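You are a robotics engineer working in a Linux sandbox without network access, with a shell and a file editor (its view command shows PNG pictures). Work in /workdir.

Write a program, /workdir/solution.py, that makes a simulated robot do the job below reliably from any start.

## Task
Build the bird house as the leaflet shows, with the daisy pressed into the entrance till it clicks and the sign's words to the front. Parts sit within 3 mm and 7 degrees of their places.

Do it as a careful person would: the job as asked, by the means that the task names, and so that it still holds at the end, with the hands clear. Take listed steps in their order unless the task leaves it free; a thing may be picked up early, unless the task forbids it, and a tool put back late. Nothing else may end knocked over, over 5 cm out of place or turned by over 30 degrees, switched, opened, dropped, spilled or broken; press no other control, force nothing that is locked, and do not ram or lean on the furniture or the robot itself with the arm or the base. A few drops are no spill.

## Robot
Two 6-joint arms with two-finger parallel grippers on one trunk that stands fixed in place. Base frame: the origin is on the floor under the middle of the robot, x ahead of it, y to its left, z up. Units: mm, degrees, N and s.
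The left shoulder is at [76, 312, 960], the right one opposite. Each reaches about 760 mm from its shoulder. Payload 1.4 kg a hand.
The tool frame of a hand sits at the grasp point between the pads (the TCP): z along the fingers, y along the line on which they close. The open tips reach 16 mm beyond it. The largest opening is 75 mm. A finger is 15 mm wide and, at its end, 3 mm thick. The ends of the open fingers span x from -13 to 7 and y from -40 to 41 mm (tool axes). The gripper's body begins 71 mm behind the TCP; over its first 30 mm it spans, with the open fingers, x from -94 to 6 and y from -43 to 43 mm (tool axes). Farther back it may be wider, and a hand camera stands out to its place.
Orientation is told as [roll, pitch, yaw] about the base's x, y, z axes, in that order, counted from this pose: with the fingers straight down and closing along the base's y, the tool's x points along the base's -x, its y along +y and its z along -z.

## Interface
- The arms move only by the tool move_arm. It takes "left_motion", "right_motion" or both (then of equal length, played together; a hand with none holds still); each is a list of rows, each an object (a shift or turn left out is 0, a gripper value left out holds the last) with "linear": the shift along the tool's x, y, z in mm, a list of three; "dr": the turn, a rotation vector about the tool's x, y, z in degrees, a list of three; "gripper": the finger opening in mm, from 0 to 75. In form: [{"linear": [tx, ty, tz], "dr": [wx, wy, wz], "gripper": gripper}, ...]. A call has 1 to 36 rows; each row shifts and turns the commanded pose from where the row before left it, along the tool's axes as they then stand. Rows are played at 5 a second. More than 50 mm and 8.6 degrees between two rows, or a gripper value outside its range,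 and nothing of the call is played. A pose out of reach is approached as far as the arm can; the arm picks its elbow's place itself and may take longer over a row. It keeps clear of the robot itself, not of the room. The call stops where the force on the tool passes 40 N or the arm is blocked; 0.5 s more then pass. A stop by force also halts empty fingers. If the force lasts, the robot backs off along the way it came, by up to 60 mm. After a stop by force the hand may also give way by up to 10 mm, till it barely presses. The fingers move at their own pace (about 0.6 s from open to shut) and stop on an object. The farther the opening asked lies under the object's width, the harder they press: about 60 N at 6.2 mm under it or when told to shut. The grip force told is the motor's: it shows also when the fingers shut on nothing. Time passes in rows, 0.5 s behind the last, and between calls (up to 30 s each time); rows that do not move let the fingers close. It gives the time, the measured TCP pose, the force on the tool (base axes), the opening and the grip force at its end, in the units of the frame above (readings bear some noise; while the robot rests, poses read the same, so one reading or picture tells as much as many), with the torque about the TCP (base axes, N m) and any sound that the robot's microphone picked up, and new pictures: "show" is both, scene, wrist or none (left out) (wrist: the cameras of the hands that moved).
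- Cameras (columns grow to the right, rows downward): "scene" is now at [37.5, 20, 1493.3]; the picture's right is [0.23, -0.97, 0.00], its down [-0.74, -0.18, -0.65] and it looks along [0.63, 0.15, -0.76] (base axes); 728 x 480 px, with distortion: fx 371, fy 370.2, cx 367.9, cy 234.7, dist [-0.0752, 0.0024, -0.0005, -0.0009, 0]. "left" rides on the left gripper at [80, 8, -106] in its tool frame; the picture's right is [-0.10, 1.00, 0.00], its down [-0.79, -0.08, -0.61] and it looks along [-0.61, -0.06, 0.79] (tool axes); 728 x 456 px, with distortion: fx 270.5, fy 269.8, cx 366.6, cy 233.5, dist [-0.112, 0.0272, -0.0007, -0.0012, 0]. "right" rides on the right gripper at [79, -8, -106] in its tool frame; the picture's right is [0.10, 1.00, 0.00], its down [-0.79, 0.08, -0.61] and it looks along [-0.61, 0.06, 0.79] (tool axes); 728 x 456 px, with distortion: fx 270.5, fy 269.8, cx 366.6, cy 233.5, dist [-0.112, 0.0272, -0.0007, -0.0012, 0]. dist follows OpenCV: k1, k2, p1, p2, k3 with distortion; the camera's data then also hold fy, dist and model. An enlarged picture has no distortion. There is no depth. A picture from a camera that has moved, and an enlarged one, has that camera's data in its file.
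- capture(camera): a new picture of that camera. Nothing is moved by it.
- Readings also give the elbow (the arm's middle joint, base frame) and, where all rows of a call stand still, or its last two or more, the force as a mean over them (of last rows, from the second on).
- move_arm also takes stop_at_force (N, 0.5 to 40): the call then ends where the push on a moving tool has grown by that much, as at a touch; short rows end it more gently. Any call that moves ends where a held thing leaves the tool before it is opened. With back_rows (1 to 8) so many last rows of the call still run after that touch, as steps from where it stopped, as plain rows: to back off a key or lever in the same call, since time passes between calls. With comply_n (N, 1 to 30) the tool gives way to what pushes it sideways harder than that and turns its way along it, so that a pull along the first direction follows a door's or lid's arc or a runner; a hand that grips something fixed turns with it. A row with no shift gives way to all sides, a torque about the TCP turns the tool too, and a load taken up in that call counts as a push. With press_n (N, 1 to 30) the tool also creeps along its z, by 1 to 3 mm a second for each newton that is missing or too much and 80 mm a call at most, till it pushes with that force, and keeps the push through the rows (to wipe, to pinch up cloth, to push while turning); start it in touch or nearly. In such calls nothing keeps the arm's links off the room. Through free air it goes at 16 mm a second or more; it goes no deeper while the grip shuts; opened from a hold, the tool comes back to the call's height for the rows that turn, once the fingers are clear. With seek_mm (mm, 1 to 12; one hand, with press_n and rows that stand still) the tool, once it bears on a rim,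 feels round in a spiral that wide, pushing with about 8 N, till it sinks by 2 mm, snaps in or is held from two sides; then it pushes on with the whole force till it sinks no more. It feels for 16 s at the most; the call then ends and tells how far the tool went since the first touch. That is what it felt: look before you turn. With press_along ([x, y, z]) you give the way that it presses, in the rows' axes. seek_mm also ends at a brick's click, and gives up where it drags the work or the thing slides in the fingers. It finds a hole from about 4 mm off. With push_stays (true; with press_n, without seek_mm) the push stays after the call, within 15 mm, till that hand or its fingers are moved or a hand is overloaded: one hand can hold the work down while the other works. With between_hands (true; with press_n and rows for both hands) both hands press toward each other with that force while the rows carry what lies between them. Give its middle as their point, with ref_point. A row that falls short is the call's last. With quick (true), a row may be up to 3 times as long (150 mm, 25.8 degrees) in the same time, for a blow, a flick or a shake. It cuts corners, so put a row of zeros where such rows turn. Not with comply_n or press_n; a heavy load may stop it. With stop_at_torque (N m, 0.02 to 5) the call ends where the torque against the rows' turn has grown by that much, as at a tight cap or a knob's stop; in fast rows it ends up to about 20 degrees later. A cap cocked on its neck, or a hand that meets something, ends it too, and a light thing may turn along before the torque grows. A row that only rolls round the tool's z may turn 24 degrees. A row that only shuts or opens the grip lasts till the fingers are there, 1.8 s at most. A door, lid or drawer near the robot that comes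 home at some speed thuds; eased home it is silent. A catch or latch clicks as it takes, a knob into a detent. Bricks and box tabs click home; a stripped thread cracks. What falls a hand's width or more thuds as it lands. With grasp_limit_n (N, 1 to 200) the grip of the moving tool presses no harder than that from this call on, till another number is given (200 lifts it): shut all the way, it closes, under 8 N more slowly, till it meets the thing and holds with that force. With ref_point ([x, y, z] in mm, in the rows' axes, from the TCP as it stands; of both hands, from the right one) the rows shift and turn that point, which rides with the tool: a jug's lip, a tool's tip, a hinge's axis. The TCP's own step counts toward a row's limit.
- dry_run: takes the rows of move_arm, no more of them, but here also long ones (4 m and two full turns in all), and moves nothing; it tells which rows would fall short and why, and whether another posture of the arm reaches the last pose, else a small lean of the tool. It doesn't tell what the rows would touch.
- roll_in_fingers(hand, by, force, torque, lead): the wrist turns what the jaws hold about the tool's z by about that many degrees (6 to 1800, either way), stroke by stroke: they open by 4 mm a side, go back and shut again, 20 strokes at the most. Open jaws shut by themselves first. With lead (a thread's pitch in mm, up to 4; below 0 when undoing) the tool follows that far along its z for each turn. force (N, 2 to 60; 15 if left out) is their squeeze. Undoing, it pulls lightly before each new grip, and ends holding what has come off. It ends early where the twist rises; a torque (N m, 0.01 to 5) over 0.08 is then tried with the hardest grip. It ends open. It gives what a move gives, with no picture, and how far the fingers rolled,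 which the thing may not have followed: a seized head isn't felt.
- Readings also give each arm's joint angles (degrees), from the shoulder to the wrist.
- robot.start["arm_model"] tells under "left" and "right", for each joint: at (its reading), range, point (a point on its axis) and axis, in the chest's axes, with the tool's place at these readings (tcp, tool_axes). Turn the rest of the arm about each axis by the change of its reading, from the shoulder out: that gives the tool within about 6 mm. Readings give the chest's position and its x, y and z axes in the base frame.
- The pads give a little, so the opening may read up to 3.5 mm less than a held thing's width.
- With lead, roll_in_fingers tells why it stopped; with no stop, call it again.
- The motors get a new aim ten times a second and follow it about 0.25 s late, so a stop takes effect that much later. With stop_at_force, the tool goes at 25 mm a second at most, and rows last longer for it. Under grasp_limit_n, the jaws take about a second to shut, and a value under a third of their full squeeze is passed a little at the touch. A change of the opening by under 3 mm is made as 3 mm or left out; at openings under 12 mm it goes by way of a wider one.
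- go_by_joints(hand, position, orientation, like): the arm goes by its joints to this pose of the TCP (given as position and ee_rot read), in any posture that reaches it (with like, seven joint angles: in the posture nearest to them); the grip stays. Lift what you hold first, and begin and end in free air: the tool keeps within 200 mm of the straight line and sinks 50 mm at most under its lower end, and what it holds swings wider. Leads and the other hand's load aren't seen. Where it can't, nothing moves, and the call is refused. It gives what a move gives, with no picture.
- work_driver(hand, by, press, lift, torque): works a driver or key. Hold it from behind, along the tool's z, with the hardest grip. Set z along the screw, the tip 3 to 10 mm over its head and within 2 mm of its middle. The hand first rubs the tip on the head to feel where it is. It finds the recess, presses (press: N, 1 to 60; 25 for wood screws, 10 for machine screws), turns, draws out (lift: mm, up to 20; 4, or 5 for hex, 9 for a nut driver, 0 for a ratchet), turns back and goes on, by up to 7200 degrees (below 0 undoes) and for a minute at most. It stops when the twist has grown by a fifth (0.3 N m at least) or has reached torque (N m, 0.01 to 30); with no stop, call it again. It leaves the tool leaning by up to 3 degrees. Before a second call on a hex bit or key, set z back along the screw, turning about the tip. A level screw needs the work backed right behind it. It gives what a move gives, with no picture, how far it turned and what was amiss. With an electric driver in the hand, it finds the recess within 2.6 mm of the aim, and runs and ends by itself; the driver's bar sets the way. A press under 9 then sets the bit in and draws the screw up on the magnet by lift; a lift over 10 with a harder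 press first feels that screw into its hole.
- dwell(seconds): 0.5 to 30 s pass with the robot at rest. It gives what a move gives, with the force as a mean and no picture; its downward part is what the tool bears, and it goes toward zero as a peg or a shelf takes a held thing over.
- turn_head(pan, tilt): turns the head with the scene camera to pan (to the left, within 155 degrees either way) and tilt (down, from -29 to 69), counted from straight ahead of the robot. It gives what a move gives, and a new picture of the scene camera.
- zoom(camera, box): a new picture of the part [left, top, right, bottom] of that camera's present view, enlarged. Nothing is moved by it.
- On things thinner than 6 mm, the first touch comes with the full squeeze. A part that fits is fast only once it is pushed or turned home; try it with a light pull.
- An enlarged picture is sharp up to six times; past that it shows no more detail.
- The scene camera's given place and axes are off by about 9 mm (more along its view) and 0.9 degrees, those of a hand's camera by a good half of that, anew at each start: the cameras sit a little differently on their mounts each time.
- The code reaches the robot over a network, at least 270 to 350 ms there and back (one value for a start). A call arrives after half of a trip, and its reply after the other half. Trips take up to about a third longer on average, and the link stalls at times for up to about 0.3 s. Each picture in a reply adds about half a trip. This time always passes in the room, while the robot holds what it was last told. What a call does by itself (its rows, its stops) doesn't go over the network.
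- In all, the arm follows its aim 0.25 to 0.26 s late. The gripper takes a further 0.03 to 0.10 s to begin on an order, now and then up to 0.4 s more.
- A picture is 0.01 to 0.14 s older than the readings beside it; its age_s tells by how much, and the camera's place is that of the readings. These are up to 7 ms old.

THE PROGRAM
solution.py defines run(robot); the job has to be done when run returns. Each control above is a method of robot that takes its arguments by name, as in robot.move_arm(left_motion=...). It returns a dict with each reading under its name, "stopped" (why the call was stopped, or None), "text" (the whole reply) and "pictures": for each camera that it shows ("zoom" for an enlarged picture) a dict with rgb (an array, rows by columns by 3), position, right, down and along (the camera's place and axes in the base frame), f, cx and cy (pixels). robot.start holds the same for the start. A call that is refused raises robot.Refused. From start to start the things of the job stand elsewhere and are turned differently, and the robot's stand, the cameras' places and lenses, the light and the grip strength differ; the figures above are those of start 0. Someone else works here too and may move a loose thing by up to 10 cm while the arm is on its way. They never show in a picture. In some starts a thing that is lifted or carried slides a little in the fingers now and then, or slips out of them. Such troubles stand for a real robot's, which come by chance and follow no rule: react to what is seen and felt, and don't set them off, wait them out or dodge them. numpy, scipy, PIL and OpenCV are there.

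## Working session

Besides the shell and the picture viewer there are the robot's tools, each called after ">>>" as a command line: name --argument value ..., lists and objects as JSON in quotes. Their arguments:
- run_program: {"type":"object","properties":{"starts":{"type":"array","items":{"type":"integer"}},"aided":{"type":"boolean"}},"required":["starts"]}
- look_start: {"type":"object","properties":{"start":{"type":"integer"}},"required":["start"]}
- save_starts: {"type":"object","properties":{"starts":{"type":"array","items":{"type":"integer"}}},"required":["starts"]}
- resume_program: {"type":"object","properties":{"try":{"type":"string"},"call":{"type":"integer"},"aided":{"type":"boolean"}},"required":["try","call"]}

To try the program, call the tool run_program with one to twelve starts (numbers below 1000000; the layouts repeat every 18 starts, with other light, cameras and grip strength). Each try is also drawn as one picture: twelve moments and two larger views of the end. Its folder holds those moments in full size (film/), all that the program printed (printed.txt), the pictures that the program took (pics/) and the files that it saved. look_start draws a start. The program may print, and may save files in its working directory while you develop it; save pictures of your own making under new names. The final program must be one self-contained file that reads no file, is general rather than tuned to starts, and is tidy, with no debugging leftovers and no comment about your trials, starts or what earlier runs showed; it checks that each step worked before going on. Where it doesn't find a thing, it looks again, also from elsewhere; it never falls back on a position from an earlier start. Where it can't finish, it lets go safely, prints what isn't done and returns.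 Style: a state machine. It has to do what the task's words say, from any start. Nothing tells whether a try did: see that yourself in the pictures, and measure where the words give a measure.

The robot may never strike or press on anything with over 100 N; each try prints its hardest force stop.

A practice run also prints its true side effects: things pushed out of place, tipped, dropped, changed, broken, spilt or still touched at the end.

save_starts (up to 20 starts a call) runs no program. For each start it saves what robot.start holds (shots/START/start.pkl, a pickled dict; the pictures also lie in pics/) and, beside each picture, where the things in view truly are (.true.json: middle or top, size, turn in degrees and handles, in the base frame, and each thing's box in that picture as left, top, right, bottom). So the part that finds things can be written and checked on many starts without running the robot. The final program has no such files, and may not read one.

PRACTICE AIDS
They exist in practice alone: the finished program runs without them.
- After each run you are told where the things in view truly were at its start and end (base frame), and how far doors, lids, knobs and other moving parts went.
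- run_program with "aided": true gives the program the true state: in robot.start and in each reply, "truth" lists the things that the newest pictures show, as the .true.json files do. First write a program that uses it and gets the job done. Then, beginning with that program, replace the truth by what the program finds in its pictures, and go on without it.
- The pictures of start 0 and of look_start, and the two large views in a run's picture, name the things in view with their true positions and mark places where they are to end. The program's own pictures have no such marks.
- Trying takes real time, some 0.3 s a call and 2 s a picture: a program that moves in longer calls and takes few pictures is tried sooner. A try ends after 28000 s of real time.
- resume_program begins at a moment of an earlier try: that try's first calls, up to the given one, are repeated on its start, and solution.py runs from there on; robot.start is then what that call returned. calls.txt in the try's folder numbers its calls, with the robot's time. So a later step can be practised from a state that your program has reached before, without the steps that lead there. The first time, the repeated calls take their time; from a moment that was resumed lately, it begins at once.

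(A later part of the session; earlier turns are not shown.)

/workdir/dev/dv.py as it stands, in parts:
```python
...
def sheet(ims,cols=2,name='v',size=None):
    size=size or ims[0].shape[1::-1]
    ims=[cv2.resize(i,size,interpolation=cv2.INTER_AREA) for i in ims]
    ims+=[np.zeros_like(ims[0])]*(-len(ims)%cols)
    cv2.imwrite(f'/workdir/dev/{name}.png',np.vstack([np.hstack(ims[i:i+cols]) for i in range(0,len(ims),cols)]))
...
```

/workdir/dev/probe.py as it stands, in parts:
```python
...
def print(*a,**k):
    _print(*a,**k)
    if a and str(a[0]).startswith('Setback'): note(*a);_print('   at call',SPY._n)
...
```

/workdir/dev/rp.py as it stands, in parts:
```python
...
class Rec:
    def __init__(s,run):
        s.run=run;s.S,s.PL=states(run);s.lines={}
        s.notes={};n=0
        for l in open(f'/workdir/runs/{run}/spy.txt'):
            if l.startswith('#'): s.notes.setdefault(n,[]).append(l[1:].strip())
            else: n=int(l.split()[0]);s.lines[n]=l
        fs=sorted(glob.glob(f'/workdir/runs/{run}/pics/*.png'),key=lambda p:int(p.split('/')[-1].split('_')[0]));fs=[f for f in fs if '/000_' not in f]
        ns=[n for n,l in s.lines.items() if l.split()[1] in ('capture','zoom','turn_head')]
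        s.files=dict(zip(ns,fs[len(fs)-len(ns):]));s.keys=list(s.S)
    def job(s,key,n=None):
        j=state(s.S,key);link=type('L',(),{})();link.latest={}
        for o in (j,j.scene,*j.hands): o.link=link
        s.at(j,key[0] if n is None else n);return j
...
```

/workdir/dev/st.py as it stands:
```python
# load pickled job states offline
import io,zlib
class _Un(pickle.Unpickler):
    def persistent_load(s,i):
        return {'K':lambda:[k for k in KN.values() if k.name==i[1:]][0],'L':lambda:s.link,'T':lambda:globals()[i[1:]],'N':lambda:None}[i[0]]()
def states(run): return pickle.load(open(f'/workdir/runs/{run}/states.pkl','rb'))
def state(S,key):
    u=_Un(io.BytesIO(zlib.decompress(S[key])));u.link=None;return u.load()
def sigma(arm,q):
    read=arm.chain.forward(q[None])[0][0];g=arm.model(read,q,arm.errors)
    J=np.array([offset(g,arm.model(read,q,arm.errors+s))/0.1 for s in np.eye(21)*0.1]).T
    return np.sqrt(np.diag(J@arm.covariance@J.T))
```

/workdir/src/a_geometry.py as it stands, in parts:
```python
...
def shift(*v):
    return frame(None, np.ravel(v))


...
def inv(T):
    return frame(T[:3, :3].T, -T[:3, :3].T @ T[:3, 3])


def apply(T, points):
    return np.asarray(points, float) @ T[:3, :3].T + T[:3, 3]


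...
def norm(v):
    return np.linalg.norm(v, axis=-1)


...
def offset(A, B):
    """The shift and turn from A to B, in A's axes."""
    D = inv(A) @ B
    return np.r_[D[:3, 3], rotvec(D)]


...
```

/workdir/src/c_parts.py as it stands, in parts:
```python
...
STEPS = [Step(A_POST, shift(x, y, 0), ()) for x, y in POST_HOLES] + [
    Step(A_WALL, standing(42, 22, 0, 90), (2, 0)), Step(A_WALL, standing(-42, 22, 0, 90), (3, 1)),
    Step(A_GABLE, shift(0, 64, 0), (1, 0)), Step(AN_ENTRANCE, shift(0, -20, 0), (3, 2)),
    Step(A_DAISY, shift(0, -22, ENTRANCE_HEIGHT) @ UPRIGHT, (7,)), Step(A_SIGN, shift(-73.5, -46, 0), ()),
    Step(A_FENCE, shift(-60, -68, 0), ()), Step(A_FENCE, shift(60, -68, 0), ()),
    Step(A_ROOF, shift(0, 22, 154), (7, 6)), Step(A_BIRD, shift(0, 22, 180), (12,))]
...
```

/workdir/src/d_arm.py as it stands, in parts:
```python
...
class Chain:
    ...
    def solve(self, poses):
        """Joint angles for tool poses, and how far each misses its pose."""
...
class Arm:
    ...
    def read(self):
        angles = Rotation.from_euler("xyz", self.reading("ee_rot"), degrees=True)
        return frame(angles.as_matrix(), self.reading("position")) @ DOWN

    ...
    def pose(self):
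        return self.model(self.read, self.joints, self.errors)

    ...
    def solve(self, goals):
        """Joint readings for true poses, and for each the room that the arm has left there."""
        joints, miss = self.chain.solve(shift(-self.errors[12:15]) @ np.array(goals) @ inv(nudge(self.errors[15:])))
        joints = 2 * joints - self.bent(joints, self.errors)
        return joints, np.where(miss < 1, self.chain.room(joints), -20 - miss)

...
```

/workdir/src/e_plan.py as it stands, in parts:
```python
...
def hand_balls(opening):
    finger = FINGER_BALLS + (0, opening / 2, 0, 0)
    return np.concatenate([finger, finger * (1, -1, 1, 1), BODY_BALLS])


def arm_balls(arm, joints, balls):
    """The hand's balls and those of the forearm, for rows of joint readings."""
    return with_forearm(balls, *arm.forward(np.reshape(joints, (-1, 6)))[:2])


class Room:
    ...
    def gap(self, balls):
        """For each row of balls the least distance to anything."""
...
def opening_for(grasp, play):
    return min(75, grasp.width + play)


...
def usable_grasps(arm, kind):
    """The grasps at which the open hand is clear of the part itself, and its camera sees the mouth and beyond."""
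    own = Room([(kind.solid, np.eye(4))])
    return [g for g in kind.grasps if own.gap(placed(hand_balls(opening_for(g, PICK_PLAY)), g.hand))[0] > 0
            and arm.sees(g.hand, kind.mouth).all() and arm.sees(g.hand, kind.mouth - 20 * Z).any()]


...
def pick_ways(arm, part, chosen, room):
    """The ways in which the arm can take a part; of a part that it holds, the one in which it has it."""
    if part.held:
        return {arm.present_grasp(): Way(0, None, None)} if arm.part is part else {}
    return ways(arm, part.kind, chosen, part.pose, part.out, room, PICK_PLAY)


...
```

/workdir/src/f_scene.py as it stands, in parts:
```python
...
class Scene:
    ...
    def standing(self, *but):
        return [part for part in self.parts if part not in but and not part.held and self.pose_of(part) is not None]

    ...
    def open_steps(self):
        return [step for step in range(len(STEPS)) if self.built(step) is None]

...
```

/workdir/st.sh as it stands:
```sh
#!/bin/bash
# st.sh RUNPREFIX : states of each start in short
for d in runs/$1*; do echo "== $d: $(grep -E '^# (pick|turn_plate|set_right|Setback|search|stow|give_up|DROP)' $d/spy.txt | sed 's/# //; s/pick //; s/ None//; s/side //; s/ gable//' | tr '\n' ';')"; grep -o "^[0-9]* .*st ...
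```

>>> run_program --starts '[0,2,5,9,10,13,16,17]'

```text
start 0: the program ran to its end; ended at 411 s after 224 calls; force stops 0; side effects: none; picture: runs/035_start0/film.png
truly, at the start (base frame, mm): lawn plate middle [487.0, 36.0, 758.0], turned -91.0 degrees; corner post middle [377.0, 444.0, 812.0], turned -96.0 degrees; corner post middle [370.0, 374.0, 812.0], turned -96.0 degrees; corner post middle [362.0, 304.0, 812.0], turned -96.0 degrees; corner post middle [355.0, 235.0, 812.0], turned -96.0 degrees; side wall middle [462.0, 395.0, 806.0], turned -96.0 degrees; side wall middle [449.0, 265.0, 806.0], turned -96.0 degrees; plain gable middle [572.0, 384.0, 833.0], turned -96.0 degrees; entrance gable middle [558.0, 254.0, 833.0], turned -96.0 degrees; pitched roof middle [573.0, -189.0, 802.0], turned -89.0 degrees; picket fence middle [382.0, -154.0, 782.0], turned -89.0 degrees; picket fence middle [385.0, -254.0, 782.0], turned -89.0 degrees; garden sign middle [467.0, -332.0, 800.0], turned -89.0 degrees; wooden bird middle [582.0, -333.0, 779.0], turned -89.0 degrees; daisy ring middle [467.0, -214.0, 768.0], turned -94.0 degrees; art brush middle [340.0, -540.0, 755.0], turned -90.0 degrees
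truly, at the end (base frame, mm): lawn plate middle [434.0, 34.0, 758.0], turned -89.0 degrees; corner post middle [498.0, 76.0, 811.0], turned -179.0 degrees; corner post middle [389.0, 326.0, 766.0], turned 83.0 degrees; corner post middle [499.0, -7.0, 811.0], turned -88.0 degrees; corner post middle [414.0, 76.0, 811.0], turned -89.0 degrees; side wall middle [462.0, 395.0, 806.0], turned -96.0 degrees; side wall middle [449.0, 265.0, 806.0], turned -96.0 degrees; plain gable middle [571.0, 384.0, 833.0], turned -96.0 degrees; entrance gable middle [558.0, 254.0, 833.0], turned -96.0 degrees; pitched roof middle [573.0, -189.0, 802.0], turned -89.0 degrees; picket fence middle [382.0, -154.0, 782.0], turned -89.0 degrees; picket fence middle [385.0, -254.0, 782.0], turned -89.0 degrees; garden sign middle [467.0, -332.0, 800.0], turned -89.0 degrees; wooden bird middle [582.0, -333.0, 779.0], turned -89.0 degrees; daisy ring middle [467.0, -214.0, 768.0], turned -94.0 degrees; art brush middle [340.0, -540.0, 755.0], turned -90.0 degrees
Setback: the post has slipped from the fingers.
   at call 160
Setback: the post cannot be brought to its place.
   at call 203
Setback: the post cannot be brought to its place.
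   at call 206
Setback: the post cannot be brought to its place.
   at call 209
Setback: the post cannot be brought to its place.
   at call 212
Setback: the post cannot be brought to its place.
   at call 215
Setback: the post cannot be brought to its place.
   at call 218
Setback: the post cannot be brought to its place.
   at call 221
Setback: the post cannot be brought to its place.
   at call 224
Not done: post, side wall, side wall, plain gable, entrance gable, daisy, sign, fence, fence, roof, bird.
cpu 53.052889641 calls 224 t 409.4

start 2: the program ran to its end; ended at 524 s after 288 calls; force stops 0; side effects: none; picture: runs/035_start2/film.png
truly, at the start (base frame, mm): lawn plate middle [557.0, 98.0, 758.0], turned 179.0 degrees; corner post middle [420.0, 497.0, 812.0], turned -90.0 degrees; corner post middle [420.0, 427.0, 812.0], turned -90.0 degrees; corner post middle [421.0, 357.0, 812.0], turned -90.0 degrees; corner post middle [421.0, 287.0, 812.0], turned -90.0 degrees; side wall middle [510.0, 457.0, 806.0], turned -90.0 degrees; side wall middle [511.0, 327.0, 806.0], turned -90.0 degrees; plain gable middle [620.0, 458.0, 833.0], turned -90.0 degrees; entrance gable middle [621.0, 328.0, 833.0], turned -90.0 degrees; pitched roof middle [615.0, -149.0, 802.0], turned -92.0 degrees; picket fence middle [427.0, -103.0, 782.0], turned -92.0 degrees; picket fence middle [423.0, -203.0, 782.0], turned -92.0 degrees; garden sign middle [501.0, -285.0, 800.0], turned -92.0 degrees; wooden bird middle [674.0, -299.0, 778.0], turned -23.0 degrees; daisy ring middle [494.0, -148.0, 768.0], turned 70.0 degrees; art brush middle [390.0, -490.0, 755.0], turned -90.0 degrees
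truly, at the end (base frame, mm): lawn plate middle [453.0, 76.0, 758.0], turned -88.0 degrees; corner post middle [454.0, 310.0, 766.0], turned -105.0 degrees; corner post middle [515.0, 120.0, 811.0], turned -88.0 degrees; corner post middle [518.0, 37.0, 811.0], turned -178.0 degrees; corner post middle [434.0, 34.0, 811.0], turned 2.0 degrees; side wall middle [510.0, 457.0, 806.0], turned -90.0 degrees; side wall middle [511.0, 327.0, 806.0], turned -90.0 degrees; plain gable middle [620.0, 458.0, 833.0], turned -90.0 degrees; entrance gable middle [621.0, 328.0, 833.0], turned -90.0 degrees; pitched roof middle [615.0, -149.0, 802.0], turned -92.0 degrees; picket fence middle [427.0, -103.0, 782.0], turned -92.0 degrees; picket fence middle [423.0, -203.0, 782.0], turned -92.0 degrees; garden sign middle [501.0, -285.0, 800.0], turned -92.0 degrees; wooden bird middle [674.0, -299.0, 778.0], turned -23.0 degrees; daisy ring middle [494.0, -148.0, 768.0], turned 70.0 degrees; art brush middle [390.0, -490.0, 755.0], turned -90.0 degrees
Setback: the post has slipped from the fingers.
   at call 251
Setback: the post is not where it was.
   at call 265
Setback: the post cannot be brought to its place.
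   at call 273
Setback: the post cannot be brought to its place.
   at call 276
Setback: the post cannot be brought to its place.
   at call 279
Setback: the post cannot be brought to its place.
   at call 282
Setback: the post cannot be brought to its place.
   at call 285
Setback: the post cannot be brought to its place.
   at call 288
Not done: post, side wall, side wall, plain gable, entrance gable, daisy, sign, fence, fence, roof, bird.
cpu 60.157178123 calls 288 t 522.7

start 5: the program ran to its end; ended at 845 s after 451 calls; force stops 0; side effects: house post on the floor; picture: runs/035_start5/film.png
truly, at the start (base frame, mm): lawn plate middle [438.0, 105.0, 758.0], turned -94.0 degrees; corner post middle [337.0, 483.0, 812.0], turned -88.0 degrees; corner post middle [339.0, 413.0, 812.0], turned -88.0 degrees; corner post middle [341.0, 343.0, 812.0], turned -88.0 degrees; corner post middle [343.0, 273.0, 812.0], turned -88.0 degrees; side wall middle [428.0, 446.0, 806.0], turned -88.0 degrees; side wall middle [432.0, 316.0, 806.0], turned -88.0 degrees; plain gable middle [538.0, 449.0, 833.0], turned -88.0 degrees; entrance gable middle [542.0, 319.0, 833.0], turned -88.0 degrees; pitched roof middle [516.0, -145.0, 802.0], turned -90.0 degrees; picket fence middle [326.0, -105.0, 782.0], turned -90.0 degrees; picket fence middle [326.0, -205.0, 782.0], turned -90.0 degrees; garden sign middle [406.0, -285.0, 800.0], turned -90.0 degrees; wooden bird middle [521.0, -288.0, 779.0], turned -90.0 degrees; daisy ring middle [412.0, -183.0, 768.0], turned -94.0 degrees; roof board middle [436.0, -190.0, 759.0], turned -90.0 degrees
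truly, at the end (base frame, mm): lawn plate middle [421.0, 71.0, 758.0], turned -91.0 degrees; corner post middle [485.0, 112.0, 811.0], turned -91.0 degrees; corner post middle [484.0, 28.0, 811.0], turned 179.0 degrees; corner post middle [428.0, 350.0, 10.0], turned 105.0 degrees; corner post middle [401.0, 113.0, 811.0], turned -91.0 degrees; side wall middle [428.0, 446.0, 806.0], turned -88.0 degrees; side wall middle [432.0, 316.0, 806.0], turned -88.0 degrees; plain gable middle [538.0, 449.0, 833.0], turned -88.0 degrees; entrance gable middle [542.0, 319.0, 833.0], turned -88.0 degrees; pitched roof middle [516.0, -145.0, 802.0], turned -90.0 degrees; picket fence middle [326.0, -105.0, 782.0], turned -90.0 degrees; picket fence middle [326.0, -205.0, 782.0], turned -90.0 degrees; garden sign middle [406.0, -285.0, 800.0], turned -90.0 degrees; wooden bird middle [521.0, -288.0, 779.0], turned -90.0 degrees; daisy ring middle [412.0, -183.0, 768.0], turned -94.0 degrees; art brush middle [290.0, -490.0, 755.0], turned -90.0 degrees
Setback: the post has slipped from the fingers.
   at call 123
Setback: the post cannot be brought to its place.
   at call 445
Setback: the post cannot be brought to its place.
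   at call 448
Setback: the post cannot be brought to its place.
   at call 451
Not done: post, side wall, side wall, plain gable, entrance gable, daisy, sign, fence, fence, roof, bird.
cpu 180.085693337 calls 451 t 843.1

start 9: the program ran to its end; ended at 480 s after 272 calls; force stops 0; side effects: none; picture: runs/035_start9/film.png
truly, at the start (base frame, mm): lawn plate middle [477.0, -12.0, 758.0], turned 6.0 degrees; corner post middle [381.0, 370.0, 812.0], turned -84.0 degrees; corner post middle [388.0, 300.0, 812.0], turned -84.0 degrees; corner post middle [395.0, 230.0, 812.0], turned -84.0 degrees; corner post middle [402.0, 161.0, 812.0], turned -84.0 degrees; side wall middle [475.0, 339.0, 806.0], turned -84.0 degrees; side wall middle [488.0, 209.0, 806.0], turned -84.0 degrees; plain gable middle [584.0, 350.0, 833.0], turned -84.0 degrees; entrance gable middle [597.0, 220.0, 833.0], turned -84.0 degrees; pitched roof middle [559.0, -237.0, 802.0], turned -88.0 degrees; picket fence middle [368.0, -202.0, 782.0], turned -88.0 degrees; picket fence middle [370.0, -302.0, 782.0], turned -88.0 degrees; garden sign middle [452.0, -380.0, 800.0], turned -88.0 degrees; wooden bird middle [605.0, -391.0, 778.0], turned -162.0 degrees; daisy ring middle [426.0, -289.0, 768.0], turned -77.0 degrees; roof board middle [480.0, -284.0, 759.0], turned -88.0 degrees
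truly, at the end (base frame, mm): lawn plate middle [430.0, 20.0, 758.0], turned -92.0 degrees; corner post middle [495.0, 60.0, 811.0], turned 178.0 degrees; corner post middle [493.0, -24.0, 811.0], turned -92.0 degrees; corner post middle [434.0, 144.0, 773.0], turned -92.0 degrees; corner post middle [411.0, 63.0, 811.0], turned 89.0 degrees; side wall middle [474.0, 339.0, 806.0], turned -84.0 degrees; side wall middle [487.0, 210.0, 806.0], turned -84.0 degrees; plain gable middle [584.0, 350.0, 833.0], turned -84.0 degrees; entrance gable middle [597.0, 221.0, 833.0], turned -84.0 degrees; pitched roof middle [559.0, -237.0, 802.0], turned -88.0 degrees; picket fence middle [368.0, -202.0, 782.0], turned -88.0 degrees; picket fence middle [370.0, -302.0, 782.0], turned -88.0 degrees; garden sign middle [452.0, -380.0, 800.0], turned -88.0 degrees; wooden bird middle [605.0, -391.0, 778.0], turned -162.0 degrees; daisy ring middle [426.0, -289.0, 768.0], turned -77.0 degrees; art brush middle [340.0, -590.0, 755.0], turned -90.0 degrees
Setback: the post has slipped from the fingers.
   at call 136
Setback: the post cannot be brought to its place.
   at call 251
Setback: the post cannot be brought to its place.
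   at call 254
Setback: the post cannot be brought to its place.
   at call 257
Setback: the post cannot be brought to its place.
   at call 260
Setback: the post cannot be brought to its place.
   at call 263
Setback: the post cannot be brought to its place.
   at call 266
Setback: the post cannot be brought to its place.
   at call 269
Setback: the post cannot be brought to its place.
   at call 272
Not done: post, side wall, side wall, plain gable, entrance gable, daisy, sign, fence, fence, roof, bird.
cpu 61.905070017 calls 272 t 478.4

start 10: the program ran to its end; ended at 384 s after 218 calls; force stops 0; side effects: none; picture: runs/035_start10/film.png
truly, at the start (base frame, mm): lawn plate middle [501.0, 76.0, 758.0], turned -93.0 degrees; corner post middle [386.0, 466.0, 812.0], turned -95.0 degrees; corner post middle [380.0, 396.0, 812.0], turned -95.0 degrees; corner post middle [375.0, 327.0, 812.0], turned -95.0 degrees; corner post middle [369.0, 257.0, 812.0], turned -95.0 degrees; side wall middle [473.0, 419.0, 806.0], turned -95.0 degrees; side wall middle [462.0, 289.0, 806.0], turned -95.0 degrees; plain gable middle [582.0, 410.0, 833.0], turned -95.0 degrees; entrance gable middle [572.0, 281.0, 833.0], turned -95.0 degrees; pitched roof middle [584.0, -189.0, 802.0], turned -88.0 degrees; picket fence middle [393.0, -155.0, 782.0], turned -88.0 degrees; picket fence middle [396.0, -255.0, 782.0], turned -88.0 degrees; garden sign middle [478.0, -332.0, 800.0], turned -88.0 degrees; wooden bird middle [624.0, -337.0, 778.0], turned -149.0 degrees; daisy ring middle [473.0, -212.0, 768.0], turned -177.0 degrees; art brush middle [340.0, -540.0, 755.0], turned -90.0 degrees
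truly, at the end (base frame, mm): lawn plate middle [430.0, 34.0, 758.0], turned -92.0 degrees; corner post middle [487.0, 342.0, 766.0], turned -121.0 degrees; corner post middle [496.0, 73.0, 811.0], turned -92.0 degrees; corner post middle [492.0, -11.0, 811.0], turned -92.0 degrees; corner post middle [412.0, 76.0, 811.0], turned -92.0 degrees; side wall middle [472.0, 419.0, 806.0], turned -95.0 degrees; side wall middle [462.0, 289.0, 806.0], turned -95.0 degrees; plain gable middle [582.0, 410.0, 833.0], turned -95.0 degrees; entrance gable middle [572.0, 281.0, 833.0], turned -95.0 degrees; pitched roof middle [584.0, -189.0, 802.0], turned -88.0 degrees; picket fence middle [393.0, -155.0, 782.0], turned -88.0 degrees; picket fence middle [396.0, -255.0, 782.0], turned -88.0 degrees; garden sign middle [478.0, -332.0, 800.0], turned -88.0 degrees; wooden bird middle [624.0, -337.0, 778.0], turned -149.0 degrees; daisy ring middle [473.0, -212.0, 768.0], turned -177.0 degrees; art brush middle [340.0, -540.0, 755.0], turned -90.0 degrees
Setback: the post has slipped from the fingers.
   at call 193
Setback: the post cannot be brought to its place.
   at call 200
Setback: the post cannot be brought to its place.
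   at call 203
Setback: the post cannot be brought to its place.
   at call 206
Setback: the post cannot be brought to its place.
   at call 209
Setback: the post cannot be brought to its place.
   at call 212
Setback: the post cannot be brought to its place.
   at call 215
Setback: the post cannot be brought to its place.
   at call 218
Not done: post, side wall, side wall, plain gable, entrance gable, daisy, sign, fence, fence, roof, bird.
cpu 46.167725846 calls 218 t 383.0

start 13: the program ran to its end; ended at 541 s after 273 calls; force stops 0; side effects: none; picture: runs/035_start13/film.png
truly, at the start (base frame, mm): lawn plate middle [456.0, -74.0, 758.0], turned -168.0 degrees; corner post middle [279.0, 340.0, 812.0], turned -91.0 degrees; corner post middle [278.0, 270.0, 812.0], turned -91.0 degrees; corner post middle [277.0, 200.0, 812.0], turned -91.0 degrees; corner post middle [276.0, 130.0, 812.0], turned -91.0 degrees; side wall middle [368.0, 299.0, 806.0], turned -91.0 degrees; side wall middle [366.0, 169.0, 806.0], turned -91.0 degrees; plain gable middle [478.0, 297.0, 833.0], turned -91.0 degrees; entrance gable middle [476.0, 167.0, 833.0], turned -91.0 degrees; pitched roof middle [465.0, -292.0, 802.0], turned -91.0 degrees; picket fence middle [276.0, -250.0, 782.0], turned -91.0 degrees; picket fence middle [275.0, -350.0, 782.0], turned -91.0 degrees; garden sign middle [354.0, -431.0, 800.0], turned -91.0 degrees; wooden bird middle [572.0, -418.0, 757.0], turned 91.0 degrees; daisy ring middle [351.0, -286.0, 768.0], turned -29.0 degrees; roof board middle [385.0, -336.0, 759.0], turned -91.0 degrees
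truly, at the end (base frame, mm): lawn plate middle [427.0, -28.0, 758.0], turned -92.0 degrees; corner post middle [492.0, 12.0, 811.0], turned 178.0 degrees; corner post middle [490.0, -72.0, 811.0], turned -92.0 degrees; corner post middle [406.0, -69.0, 811.0], turned -1.0 degrees; corner post middle [423.0, 166.0, 766.0], turned -180.0 degrees; side wall middle [368.0, 299.0, 806.0], turned -91.0 degrees; side wall middle [366.0, 169.0, 806.0], turned -91.0 degrees; plain gable middle [478.0, 297.0, 833.0], turned -91.0 degrees; entrance gable middle [476.0, 167.0, 833.0], turned -91.0 degrees; pitched roof middle [465.0, -292.0, 802.0], turned -91.0 degrees; picket fence middle [276.0, -250.0, 782.0], turned -91.0 degrees; picket fence middle [275.0, -350.0, 782.0], turned -91.0 degrees; garden sign middle [354.0, -431.0, 800.0], turned -91.0 degrees; wooden bird middle [572.0, -418.0, 757.0], turned 91.0 degrees; daisy ring middle [351.0, -286.0, 768.0], turned -29.0 degrees; art brush middle [240.0, -640.0, 755.0], turned -90.0 degrees
Setback: the post has slipped from the fingers.
   at call 69
Setback: the post is not where it was.
   at call 221
Setback: the post cannot be brought to its place.
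   at call 258
Setback: the post cannot be brought to its place.
   at call 261
Setback: the post cannot be brought to its place.
   at call 264
Setback: the post cannot be brought to its place.
   at call 267
Setback: the post cannot be brought to its place.
   at call 270
Setback: the post cannot be brought to its place.
   at call 273
Not done: post, side wall, side wall, plain gable, entrance gable, daisy, sign, fence, fence, roof, bird.
cpu 79.130283522 calls 273 t 539.2

start 16: the program ran to its end; ended at 869 s after 462 calls; force stops 0; side effects: none; picture: runs/035_start16/film.png
truly, at the start (base frame, mm): lawn plate middle [418.0, -63.0, 758.0], turned 5.0 degrees; corner post middle [289.0, 336.0, 812.0], turned -93.0 degrees; corner post middle [286.0, 266.0, 812.0], turned -93.0 degrees; corner post middle [282.0, 196.0, 812.0], turned -93.0 degrees; corner post middle [279.0, 126.0, 812.0], turned -93.0 degrees; side wall middle [377.0, 292.0, 806.0], turned -93.0 degrees; side wall middle [371.0, 162.0, 806.0], turned -93.0 degrees; plain gable middle [487.0, 286.0, 833.0], turned -93.0 degrees; entrance gable middle [481.0, 156.0, 833.0], turned -93.0 degrees; pitched roof middle [462.0, -291.0, 802.0], turned -94.0 degrees; picket fence middle [275.0, -239.0, 782.0], turned -94.0 degrees; picket fence middle [268.0, -339.0, 782.0], turned -94.0 degrees; garden sign middle [343.0, -424.0, 800.0], turned -94.0 degrees; wooden bird middle [521.0, -451.0, 778.0], turned -134.0 degrees; daisy ring middle [326.0, -338.0, 768.0], turned -20.0 degrees; wall board middle [394.0, 226.0, 763.0], turned -93.0 degrees
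truly, at the end (base frame, mm): lawn plate middle [438.0, -27.0, 758.0], turned -88.0 degrees; corner post middle [419.0, -69.0, 811.0], turned -177.0 degrees; corner post middle [500.0, 18.0, 811.0], turned 2.0 degrees; corner post middle [417.0, 14.0, 811.0], turned -179.0 degrees; corner post middle [504.0, -66.0, 811.0], turned 93.0 degrees; side wall middle [459.0, 16.0, 816.0], turned -177.0 degrees; side wall middle [462.0, -68.0, 816.0], turned -178.0 degrees; plain gable middle [502.0, -24.0, 843.0], turned -88.0 degrees; entrance gable middle [529.0, 203.0, 758.0], turned -4.0 degrees; pitched roof middle [462.0, -291.0, 802.0], turned -94.0 degrees; picket fence middle [275.0, -239.0, 782.0], turned -94.0 degrees; picket fence middle [268.0, -339.0, 782.0], turned -94.0 degrees; garden sign middle [343.0, -424.0, 800.0], turned -94.0 degrees; wooden bird middle [521.0, -451.0, 778.0], turned -134.0 degrees; daisy ring middle [326.0, -338.0, 768.0], turned -20.0 degrees; art brush middle [240.0, -640.0, 755.0], turned -90.0 degrees
Setback: the post has slipped from the fingers.
   at call 70
Setback: the plate or board is not where it was.
   at call 376
Setback: the entrance gable has slipped from the fingers.
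   at call 437
Setback: the entrance gable cannot be brought to its place.
   at call 444
Setback: the entrance gable cannot be brought to its place.
   at call 447
Setback: the entrance gable cannot be brought to its place.
   at call 450
Setback: the entrance gable cannot be brought to its place.
   at call 453
Setback: the entrance gable cannot be brought to its place.
   at call 456
Setback: the entrance gable cannot be brought to its place.
   at call 459
Setback: the entrance gable cannot be brought to its place.
   at call 462
Not done: entrance gable, daisy, sign, fence, fence, roof, bird.
cpu 88.587438633 calls 462 t 867.6

start 17: the program ran to its end; ended at 766 s after 416 calls; force stops 0; side effects: none; picture: runs/035_start17/film.png
truly, at the start (base frame, mm): lawn plate middle [375.0, 7.0, 758.0], turned -99.0 degrees; corner post middle [277.0, 422.0, 812.0], turned -90.0 degrees; corner post middle [277.0, 352.0, 812.0], turned -90.0 degrees; corner post middle [278.0, 282.0, 812.0], turned -90.0 degrees; corner post middle [278.0, 212.0, 812.0], turned -90.0 degrees; side wall middle [367.0, 383.0, 806.0], turned -90.0 degrees; side wall middle [368.0, 253.0, 806.0], turned -90.0 degrees; plain gable middle [477.0, 384.0, 833.0], turned -90.0 degrees; entrance gable middle [478.0, 254.0, 833.0], turned -90.0 degrees; pitched roof middle [475.0, -231.0, 802.0], turned -84.0 degrees; picket fence middle [282.0, -210.0, 782.0], turned -84.0 degrees; picket fence middle [292.0, -310.0, 782.0], turned -84.0 degrees; garden sign middle [379.0, -382.0, 800.0], turned -84.0 degrees; wooden bird middle [514.0, -388.0, 778.0], turned -173.0 degrees; daisy ring middle [359.0, -200.0, 768.0], turned -170.0 degrees; roof board middle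 [399.0, -284.0, 759.0], turned -84.0 degrees
truly, at the end (base frame, mm): lawn plate middle [430.0, 32.0, 758.0], turned -90.0 degrees; corner post middle [410.0, -10.0, 811.0], turned 0.0 degrees; corner post middle [494.0, 74.0, 811.0], turned -180.0 degrees; corner post middle [494.0, -10.0, 811.0], turned 0.0 degrees; corner post middle [410.0, 74.0, 811.0], turned -1.0 degrees; side wall middle [452.0, -10.0, 816.0], turned 180.0 degrees; side wall middle [388.0, 236.0, 774.0], turned -92.0 degrees; plain gable middle [477.0, 384.0, 833.0], turned -90.0 degrees; entrance gable middle [477.0, 254.0, 833.0], turned -90.0 degrees; pitched roof middle [475.0, -231.0, 802.0], turned -84.0 degrees; picket fence middle [282.0, -210.0, 782.0], turned -84.0 degrees; picket fence middle [292.0, -310.0, 782.0], turned -84.0 degrees; garden sign middle [379.0, -382.0, 800.0], turned -84.0 degrees; wooden bird middle [514.0, -388.0, 778.0], turned -173.0 degrees; daisy ring middle [359.0, -200.0, 768.0], turned -170.0 degrees; art brush middle [240.0, -590.0, 755.0], turned -90.0 degrees
Setback: the post has slipped from the fingers.
   at call 198
Setback: the side wall has slipped from the fingers.
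   at call 325
Setback: the side wall cannot be brought to its place.
   at call 398
Setback: the side wall cannot be brought to its place.
   at call 401
Setback: the side wall cannot be brought to its place.
   at call 404
Setback: the side wall cannot be brought to its place.
   at call 407
Setback: the side wall cannot be brought to its place.
   at call 410
Setback: the side wall cannot be brought to its place.
   at call 413
Setback: the side wall cannot be brought to its place.
   at call 416
Not done: side wall, plain gable, entrance gable, daisy, sign, fence, fence, roof, bird.
cpu 107.249586193 calls 416 t 764.1
```

```bash
cd /workdir; ./st.sh 035 | sed 's/\(Setback: [a-z ]* cannot be brought to its place.;\)\+/CANNOT;/g' | cut -c1-600; cat > dev/t54.py <<'E'
exec(open('/workdir/dev/rp.py').read())
def why(arm,part,room,grasps):
    c=collections.Counter();best=[]
    for g in grasps:
        for tw in part.kind.twins:
            h=shift(0,0,2*g.low)@part.pose@tw@g.hand
            if h[2,2]>0.4: continue
            q,s=arm.solve([h])
            if s[0]<=3: c['reach']+=1;continue
            gp=room.gap(arm_balls(arm,q,hand_balls(opening_for(g,14))))[0]
            c['gap' if gp<=0.5 else 'ok']+=1;best.append((round(gp,1),g.width,g.tilt,g.low))
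    return dict(c),sorted(best)[::-1][:5]
if __name__=='__main__':
  for run in sys.argv[1:]:
    R=Rec(run);key=[k for k in R.keys if k[1]=='choose'][-1];j=R.job(key);sc=j.scene
    step=sc.open_steps()[0];kind=STEPS[step].kind
    for p in [p for p in sc.standing() if p.kind is kind and p.step is None]:
        print(run,kind.name,'mid',apply(p.pose,kind.shape.middle).round(),'z axis',p.pose[:3,2].round(2),'y',p.pose[:3,1].round(2),'lowest',apply(p.pose,kind.shape.points)[:,2].min().round(1))
        for arm in j.hands:
            room=arm.room(p);us=usable_grasps(arm,kind);a=pick_ways(arm,p,us,room)
            print('  ',arm.name,'picks',[(g.width,g.tilt) for g in a],why(arm,p,room,us),'all:',why(arm,p,room,[g for g in kind.grasps if g not in us]))
E
python dev/t54.py 035_start{0,2,5,9,10,13,16,17}
```

```text
== runs/035_start0: post 3 L20/20;turn_plate post;post 0 L20/30;post 1 L20/20;DROP post 9 at [428. 296. 863.];Setback: the post has slipped from the fingers.;post 1 L20/30;CANNOT;give_up post;

== runs/035_start10: post 3 L20/30;turn_plate post;post 0 L20/30;post 1 L20/20;post 2 L20/30;DROP post 9 at [414. 361. 828.];Setback: the post has slipped from the fingers.;CANNOT;give_up post;

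== runs/035_start13: post 2 L20/20;DROP post 4 at [299.  99. 814.];Setback: the post has slipped from the fingers.;post 2 L20/30;turn_plate post;post 0 L20/40;post 1 L20/30;post L20/-100;Setback: the post is not where it was.;post L20/-110;CANNOT;give_up post;

== runs/035_start16: post 3 L20/20;DROP post 9 at [366.  34. 827.];Setback: the post has slipped from the fingers.;post 3 L20/30;turn_plate post;post 0 R20/-50;post 1 L20/20;post 2 L20/30;wall 4 L71/40;wall 5 L71/35;plain 6 L71/40;Setback: the plate or board is not where it was.;entrance 7 L71/40;DROP entrance 9 at [469. 101. 869.];Setback: the entrance has slipped from the fingers.;CANNOT;give_up entrance;
436:thud 
== runs/035_start17: post 3 L20/20;turn_plate post;post 0 L20/20;post 1 L20/20;post 2 L20/30;DROP post 4 at [268. 412. 823.];Setback: the post has slipped from the fingers.;post L20/-110;post L20/-70;post 2 L20/20;wall 4 L71/35;DROP wall 1 at [351. 261. 793.];Setback: the wall has slipped from the fingers.;wall 4 L71/40;search wall;CANNOT;give_up wall;

== runs/035_start2: post 2 L20/30;turn_plate post;turn_plate post;post 0 L20/30;post 1 L20/30;post 3 L20/30;DROP post 9 at [457. 361. 801.];Setback: the post has slipped from the fingers.;post 3 L20/-40;Setback: the post is not where it was.;CANNOT;give_up post;

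== runs/035_start5: post 3 L20/20;turn_plate post;post 0 L20/30;DROP post 2 at [325. 348. 809.];Setback: the post has slipped from the fingers.;post 0 L20/40;post 1 L20/20;search post;search post;search post;search post;search post;search post;search post;search post;search post;search post;CANNOT;give_up post;
123:thud, thud 
== runs/035_start9: post 3 L20/30;turn_plate post;post 0 L20/30;DROP post 4 at [423. 179. 815.];Setback: the post has slipped from the fingers.;post 0 L20/40;post 1 L20/20;CANNOT;give_up post;

035_start0 post mid [402. 329. 766.] z axis [-0.99  0.13  0.  ] y [0. 0. 1.] lowest 755.7
   left picks [] ({'reach': 100, 'gap': 18}, [(np.float64(-4.3), 20, -50, False), (np.float64(-4.3), 20, -60, False), (np.float64(-5.0), 20, -40, False), (np.float64(-5.6), 20, -70, False), (np.float64(-5.8), 20, -80, False)]) all: ({'reach': 42}, [])
   right picks [] ({'reach': 118}, []) all: ({'reach': 35, 'gap': 7}, [(np.float64(-38.6), 20, 90, False), (np.float64(-38.7), 20, 100, False), (np.float64(-38.9), 20, 110, False), (np.float64(-39.0), 20, 120, False), (np.float64(-39.7), 20, 110, False)])
035_start2 post mid [459. 297. 766.] z axis [ 0.   -1.    0.01] y [-0.    0.01  1.  ] lowest 755.6
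   left picks [] ({'reach': 98, 'gap': 20}, [(np.float64(-1.0), 20, -50, False), (np.float64(-1.6), 20, -70, False), (np.float64(-1.7), 20, -60, False), (np.float64(-1.7), 20, -80, False), (np.float64(-1.7), 20, -90, False)]) all: ({'reach': 28, 'gap': 14}, [(np.float64(-1.5), 20, 60, False), (np.float64(-1.6), 20, 70, False), (np.float64(-1.7), 20, 110, False), (np.float64(-1.7), 20, 100, False), (np.float64(-1.7), 20, 90, False)])
   right picks [] ({'gap': 28, 'reach': 84}, [(np.float64(-32.0), 20, 0, False), (np.float64(-33.6), 20, 0, False), (np.float64(-35.2), 20, -10, False), (np.float64(-36.6), 20, -10, False), (np.float64(-38.3), 20, -30, False)]) all: ({'gap': 6, 'reach': 42}, [(np.float64(-38.4), 20, 70, False), (np.float64(-38.4), 20, 70, False), (np.float64(-44.5), 20, 60, False), (np.float64(-49.3), 20, 50, False), (np.float64(-49.3), 20, 50, False)])
035_start5 post mid [740. 339. 805.] z axis [ 0.01 -0.02  1.  ] y [-1.   -0.02  0.01] lowest 749.7
   left picks [] ({'reach': 136}, []) all: ({'reach': 36, 'gap': 12}, [(np.float64(-24.5), 20, 80, False), (np.float64(-24.8), 20, 70, False), (np.float64(-25.0), 20, 80, False), (np.float64(-25.0), 20, 70, False), (np.float64(-27.6), 20, 60, False)])
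   right picks [] ({'reach': 136}, []) all: ({'reach': 48}, [])
035_start9 post mid [430. 128. 765.] z axis [-0.35 -0.94 -0.  ] y [-0.06  0.02  1.  ] lowest 754.3
   left picks [] ({'reach': 104, 'gap': 20}, [(np.float64(-8.2), 20, -90, False), (np.float64(-8.3), 20, -90, False), (np.float64(-9.0), 20, -80, False), (np.float64(-9.0), 20, -80, False), (np.float64(-9.2), 20, -70, False)]) all: ({'reach': 24, 'gap': 12}, [(np.float64(-10.7), 20, 100, False), (np.float64(-11.6), 20, 110, False), (np.float64(-12.5), 20, 110, False), (np.float64(-15.0), 20, 120, False), (np.float64(-16.4), 20, 120, False)])
   right picks [] ({'reach': 96, 'gap': 22}, [(np.float64(-9.2), 20, -70, False), (np.float64(-10.4), 20, -70, False), (np.float64(-13.7), 20, -60, False), (np.float64(-18.4), 20, -60, False), (np.float64(-22.5), 20, -50, False)]) all: ({'reach': 42}, [])
035_start10 post mid [481. 345. 766.] z axis [ 0.86 -0.51 -0.  ] y [ 0. -0.  1.] lowest 755.7
   left picks [] ({'reach': 118}, []) all: ({'reach': 32, 'gap': 10}, [(np.float64(-7.7), 20, 120, False), (np.float64(-11.1), 20, 110, False), (np.float64(-11.3), 20, 120, False), (np.float64(-12.5), 20, 110, False), (np.float64(-12.7), 20, 100, False)])
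   right picks [] ({'reach': 112}, []) all: ({'reach': 48}, [])
035_start13 post mid [413. 157. 766.] z axis [-0.02  1.   -0.  ] y [ 0.99  0.02 -0.1 ] lowest 755.1
   left picks [] ({'reach': 85, 'gap': 33}, [(np.float64(-4.0), 20, -120, False), (np.float64(-4.3), 20, -110, False), (np.float64(-4.7), 20, -120, False), (np.float64(-5.0), 20, -110, False), (np.float64(-6.3), 20, -50, False)]) all: ({'reach': 30, 'gap': 12}, [(np.float64(-4.1), 20, 90, False), (np.float64(-4.8), 20, 90, False), (np.float64(-5.0), 20, 100, False), (np.float64(-5.1), 20, 100, False), (np.float64(-6.4), 20, 80, False)])
   right picks [] ({'reach': 112, 'gap': 6}, [(np.float64(-28.6), 20, -120, False), (np.float64(-29.4), 20, -110, False), (np.float64(-30.7), 20, -110, False), (np.float64(-30.7), 20, -120, False), (np.float64(-40.5), 20, -100, False)]) all: ({'reach': 42}, [])
035_start16 entrance gable mid [555. 206. 758.] z axis [0.07 1.   0.  ] y [-0.  0. -1.] lowest 756.1
   left picks [] ({'reach': 72, 'gap': 20}, [(np.float64(-1.8), 71, -80, True), (np.float64(-3.0), 71, -90, True), (np.float64(-3.3), 71, -70, True), (np.float64(-3.4), 71, -90, False), (np.float64(-3.5), 71, -100, False)]) all: ({'gap': 15, 'reach': 45}, [(np.float64(-3.5), 71, 120, True), (np.float64(-3.6), 71, 130, True), (np.float64(-4.1), 71, 110, True), (np.float64(-4.6), 71, 120, False), (np.float64(-4.6), 71, 100, True)])
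   right picks [] ({'reach': 92}, []) all: ({'reach': 60}, [])
035_start17 side wall mid [373. 244. 758.] z axis [-1.    0.01  0.  ] y [ 0. -0.  1.] lowest 756.0
   left picks [] ({'reach': 160, 'gap': 14}, [(np.float64(-1.8), 71, -40, True), (np.float64(-3.1), 71, -50, True), (np.float64(-3.2), 71, -55, False), (np.float64(-3.5), 71, -60, False), (np.float64(-3.6), 71, -50, False)]) all: ({'reach': 82}, [])
   right picks [] ({'reach': 182, 'gap': 5}, [(np.float64(-20.9), 71, -35, False), (np.float64(-34.5), 71, -30, False), (np.float64(-44.9), 71, -20, False), (np.float64(-47.9), 71, -25, False), (np.float64(-63.0), 4, 120, False)]) all: ({'reach': 48, 'gap': 21}, [(np.float64(-47.0), 4, 100, False), (np.float64(-47.0), 4, 100, False), (np.float64(-47.0), 4, 100, False), (np.float64(-47.0), 4, 100, False), (np.float64(-47.0), 4, 90, False)])
```

```bash
cd /workdir && cat > dev/t55.py <<'E'
# crops of the last head pictures
exec(open('/workdir/dev/rp.py').read())
ims=[]
for run in sys.argv[1:]:
    R=Rec(run);n=max(n for n,l in R.lines.items() if l.split()[1]=='turn_head')
    im=cv2.imread(R.files[n])[130:370,130:600];im=cv2.resize(im,None,fx=1.5,fy=1.5,interpolation=cv2.INTER_CUBIC);cv2.putText(im,run,(5,20),0,.7,(0,0,255),2);ims.append(im)
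sheet(ims,2,size=(705,360))
E
python dev/t55.py 035_start{0,2,5,9,10,13,16,17}
```

```text
(no output)
```

View /workdir/dev/v.png

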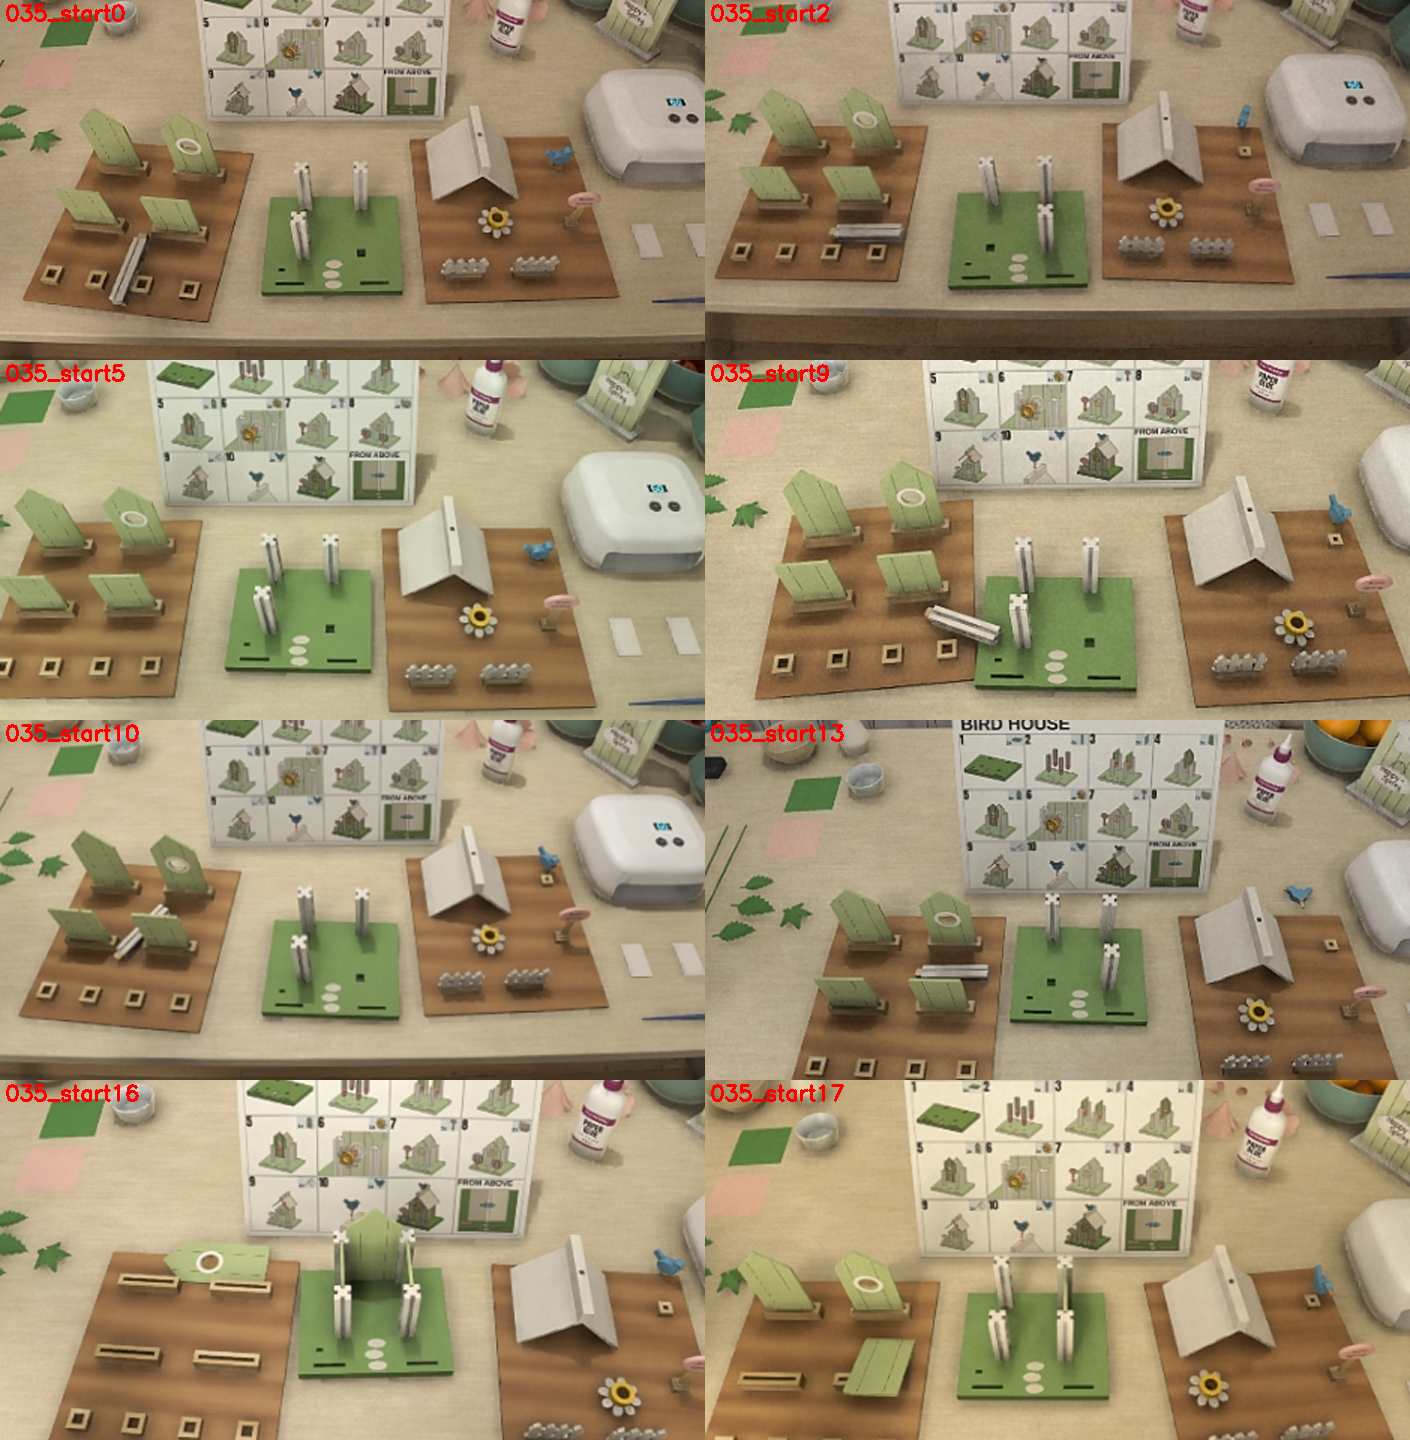

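```bash
cd /workdir && cat > dev/t56.py <<'E'
exec(open('/workdir/dev/rp.py').read())
for d in sorted(glob.glob('/workdir/runs/03[124]_*')):
    run=d.split('/')[-1];S,PL=states(run);prev=None;out=[]
    for key in S:
        if key[1]=='choose':
            sc=state(S,key).scene
            now={k:(p.pose.copy() if p.pose is not None else None) for k,p in enumerate(sc.parts) if p.step is None and not p.held}
            now.update({k:v for k,v in sc.bases.items()})
            if prev:
                for k,T in now.items():
                    if k in prev and k not in touched and T is not None and prev[k] is not None and norm((T-prev[k])[:3,3])>8:
                        out.append(f"{key[0]}:{k if isinstance(k,str) else sc.parts[k].kind.name}{(T-prev[k])[:3,3].round()}")
            prev=now;touched=set()
        elif key[1]=='pick':
            j=state(S,key);touched.add(j.scene.parts.index(j.part))
        elif key[1]=='turn_plate': touched.add('plate')
    print(run,' '.join(out))
E
python dev/t56.py
```

```text
031_start10 
031_start14 
031_start15 
031_start16 
031_start17 
031_start9 
032_start108 
032_start109 
032_start110 
032_start111 
032_start116 
032_start119 
032_start121 
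032_start14 
034_start112 
034_start113 
034_start114 
034_start115 
034_start117 
034_start118 
034_start120 
034_start122 
034_start123 
034_start124 
034_start125 
034_start126 
```

```bash
cd /workdir && cat > dev/t57.py <<'E'
exec(open('/workdir/dev/rp.py').read())
for d in sorted(glob.glob('/workdir/runs/0[23][1-489]_*')):
    run=d.split('/')[-1]
    if run<'028': continue
    try: S,PL=states(run)
    except Exception as e: continue
    out=[]
    for key in S:
        if key[1]=='carry':
            try: j=state(S,key)
            except Exception: break
            h=j.plan.arm;first=h.first_hold;g=j.plan.grasp
        elif key[1] in('release','release_both'):
            j=state(S,key);h=j.plan.arm
            o=offset(inv(first),inv(h.hold))
            if norm(o[:3])>3.2: out.append(f"{j.part.kind.name[:5]}{o.round(0).astype(int).tolist()}")
    print(run,' '.join(out))
E
python dev/t57.py
```

```text
028_start11 
028_start21 daisy[4, 0, 1, -2, -7, 8] sign[1, 0, -7, 0, 2, 0]
028_start25 
028_start4 daisy[-3, -1, -1, -3, 2, 7]
028_start44 
028_start6 
029_start11 
029_start12 
029_start21 
029_start25 plain[4, 0, -4, 0, -2, -1]
029_start4 
029_start5 post[-1, 0, -4, 0, 3, 0] post[-1, 0, -3, 0, 1, 0]
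031_start10 side [5, 0, -3, 0, -4, 0] entra[5, 0, -2, 0, -3, 0]
031_start14 
031_start15 
031_start16 daisy[-3, 1, -1, 2, 0, -6] bird[5, 0, 2, 0, 2, 0]
031_start17 side [4, 0, -2, 0, -3, 0] daisy[-3, 1, -2, 4, 0, -9] bird[3, 0, 2, -1, 0, 1]
031_start9 side [4, 0, -3, 0, -3, 0] daisy[-3, -1, -1, -3, 1, 8]
032_start108 
032_start109 
032_start110 roof[-4, 0, -3, 0, 0, 0]
032_start111 
032_start116 
032_start119 post[0, 0, -4, 0, 0, 0] entra[5, 0, -4, 1, -3, 0]
032_start121 entra[4, 0, -3, 0, -2, 0]
032_start14 bird[-2, 0, 7, -1, 0, -1]
033_start121 
034_start112 daisy[-3, 1, -1, 3, -1, -8]
034_start113 
034_start114 
034_start115 
034_start117 side [-3, 0, -4, 0, 2, 0]
034_start118 
034_start120 
034_start122 
034_start123 
034_start124 post[-1, 0, -4, 0, 1, 0] roof[-3, 0, -5, 0, 0, 0]
034_start125 
034_start126 
```

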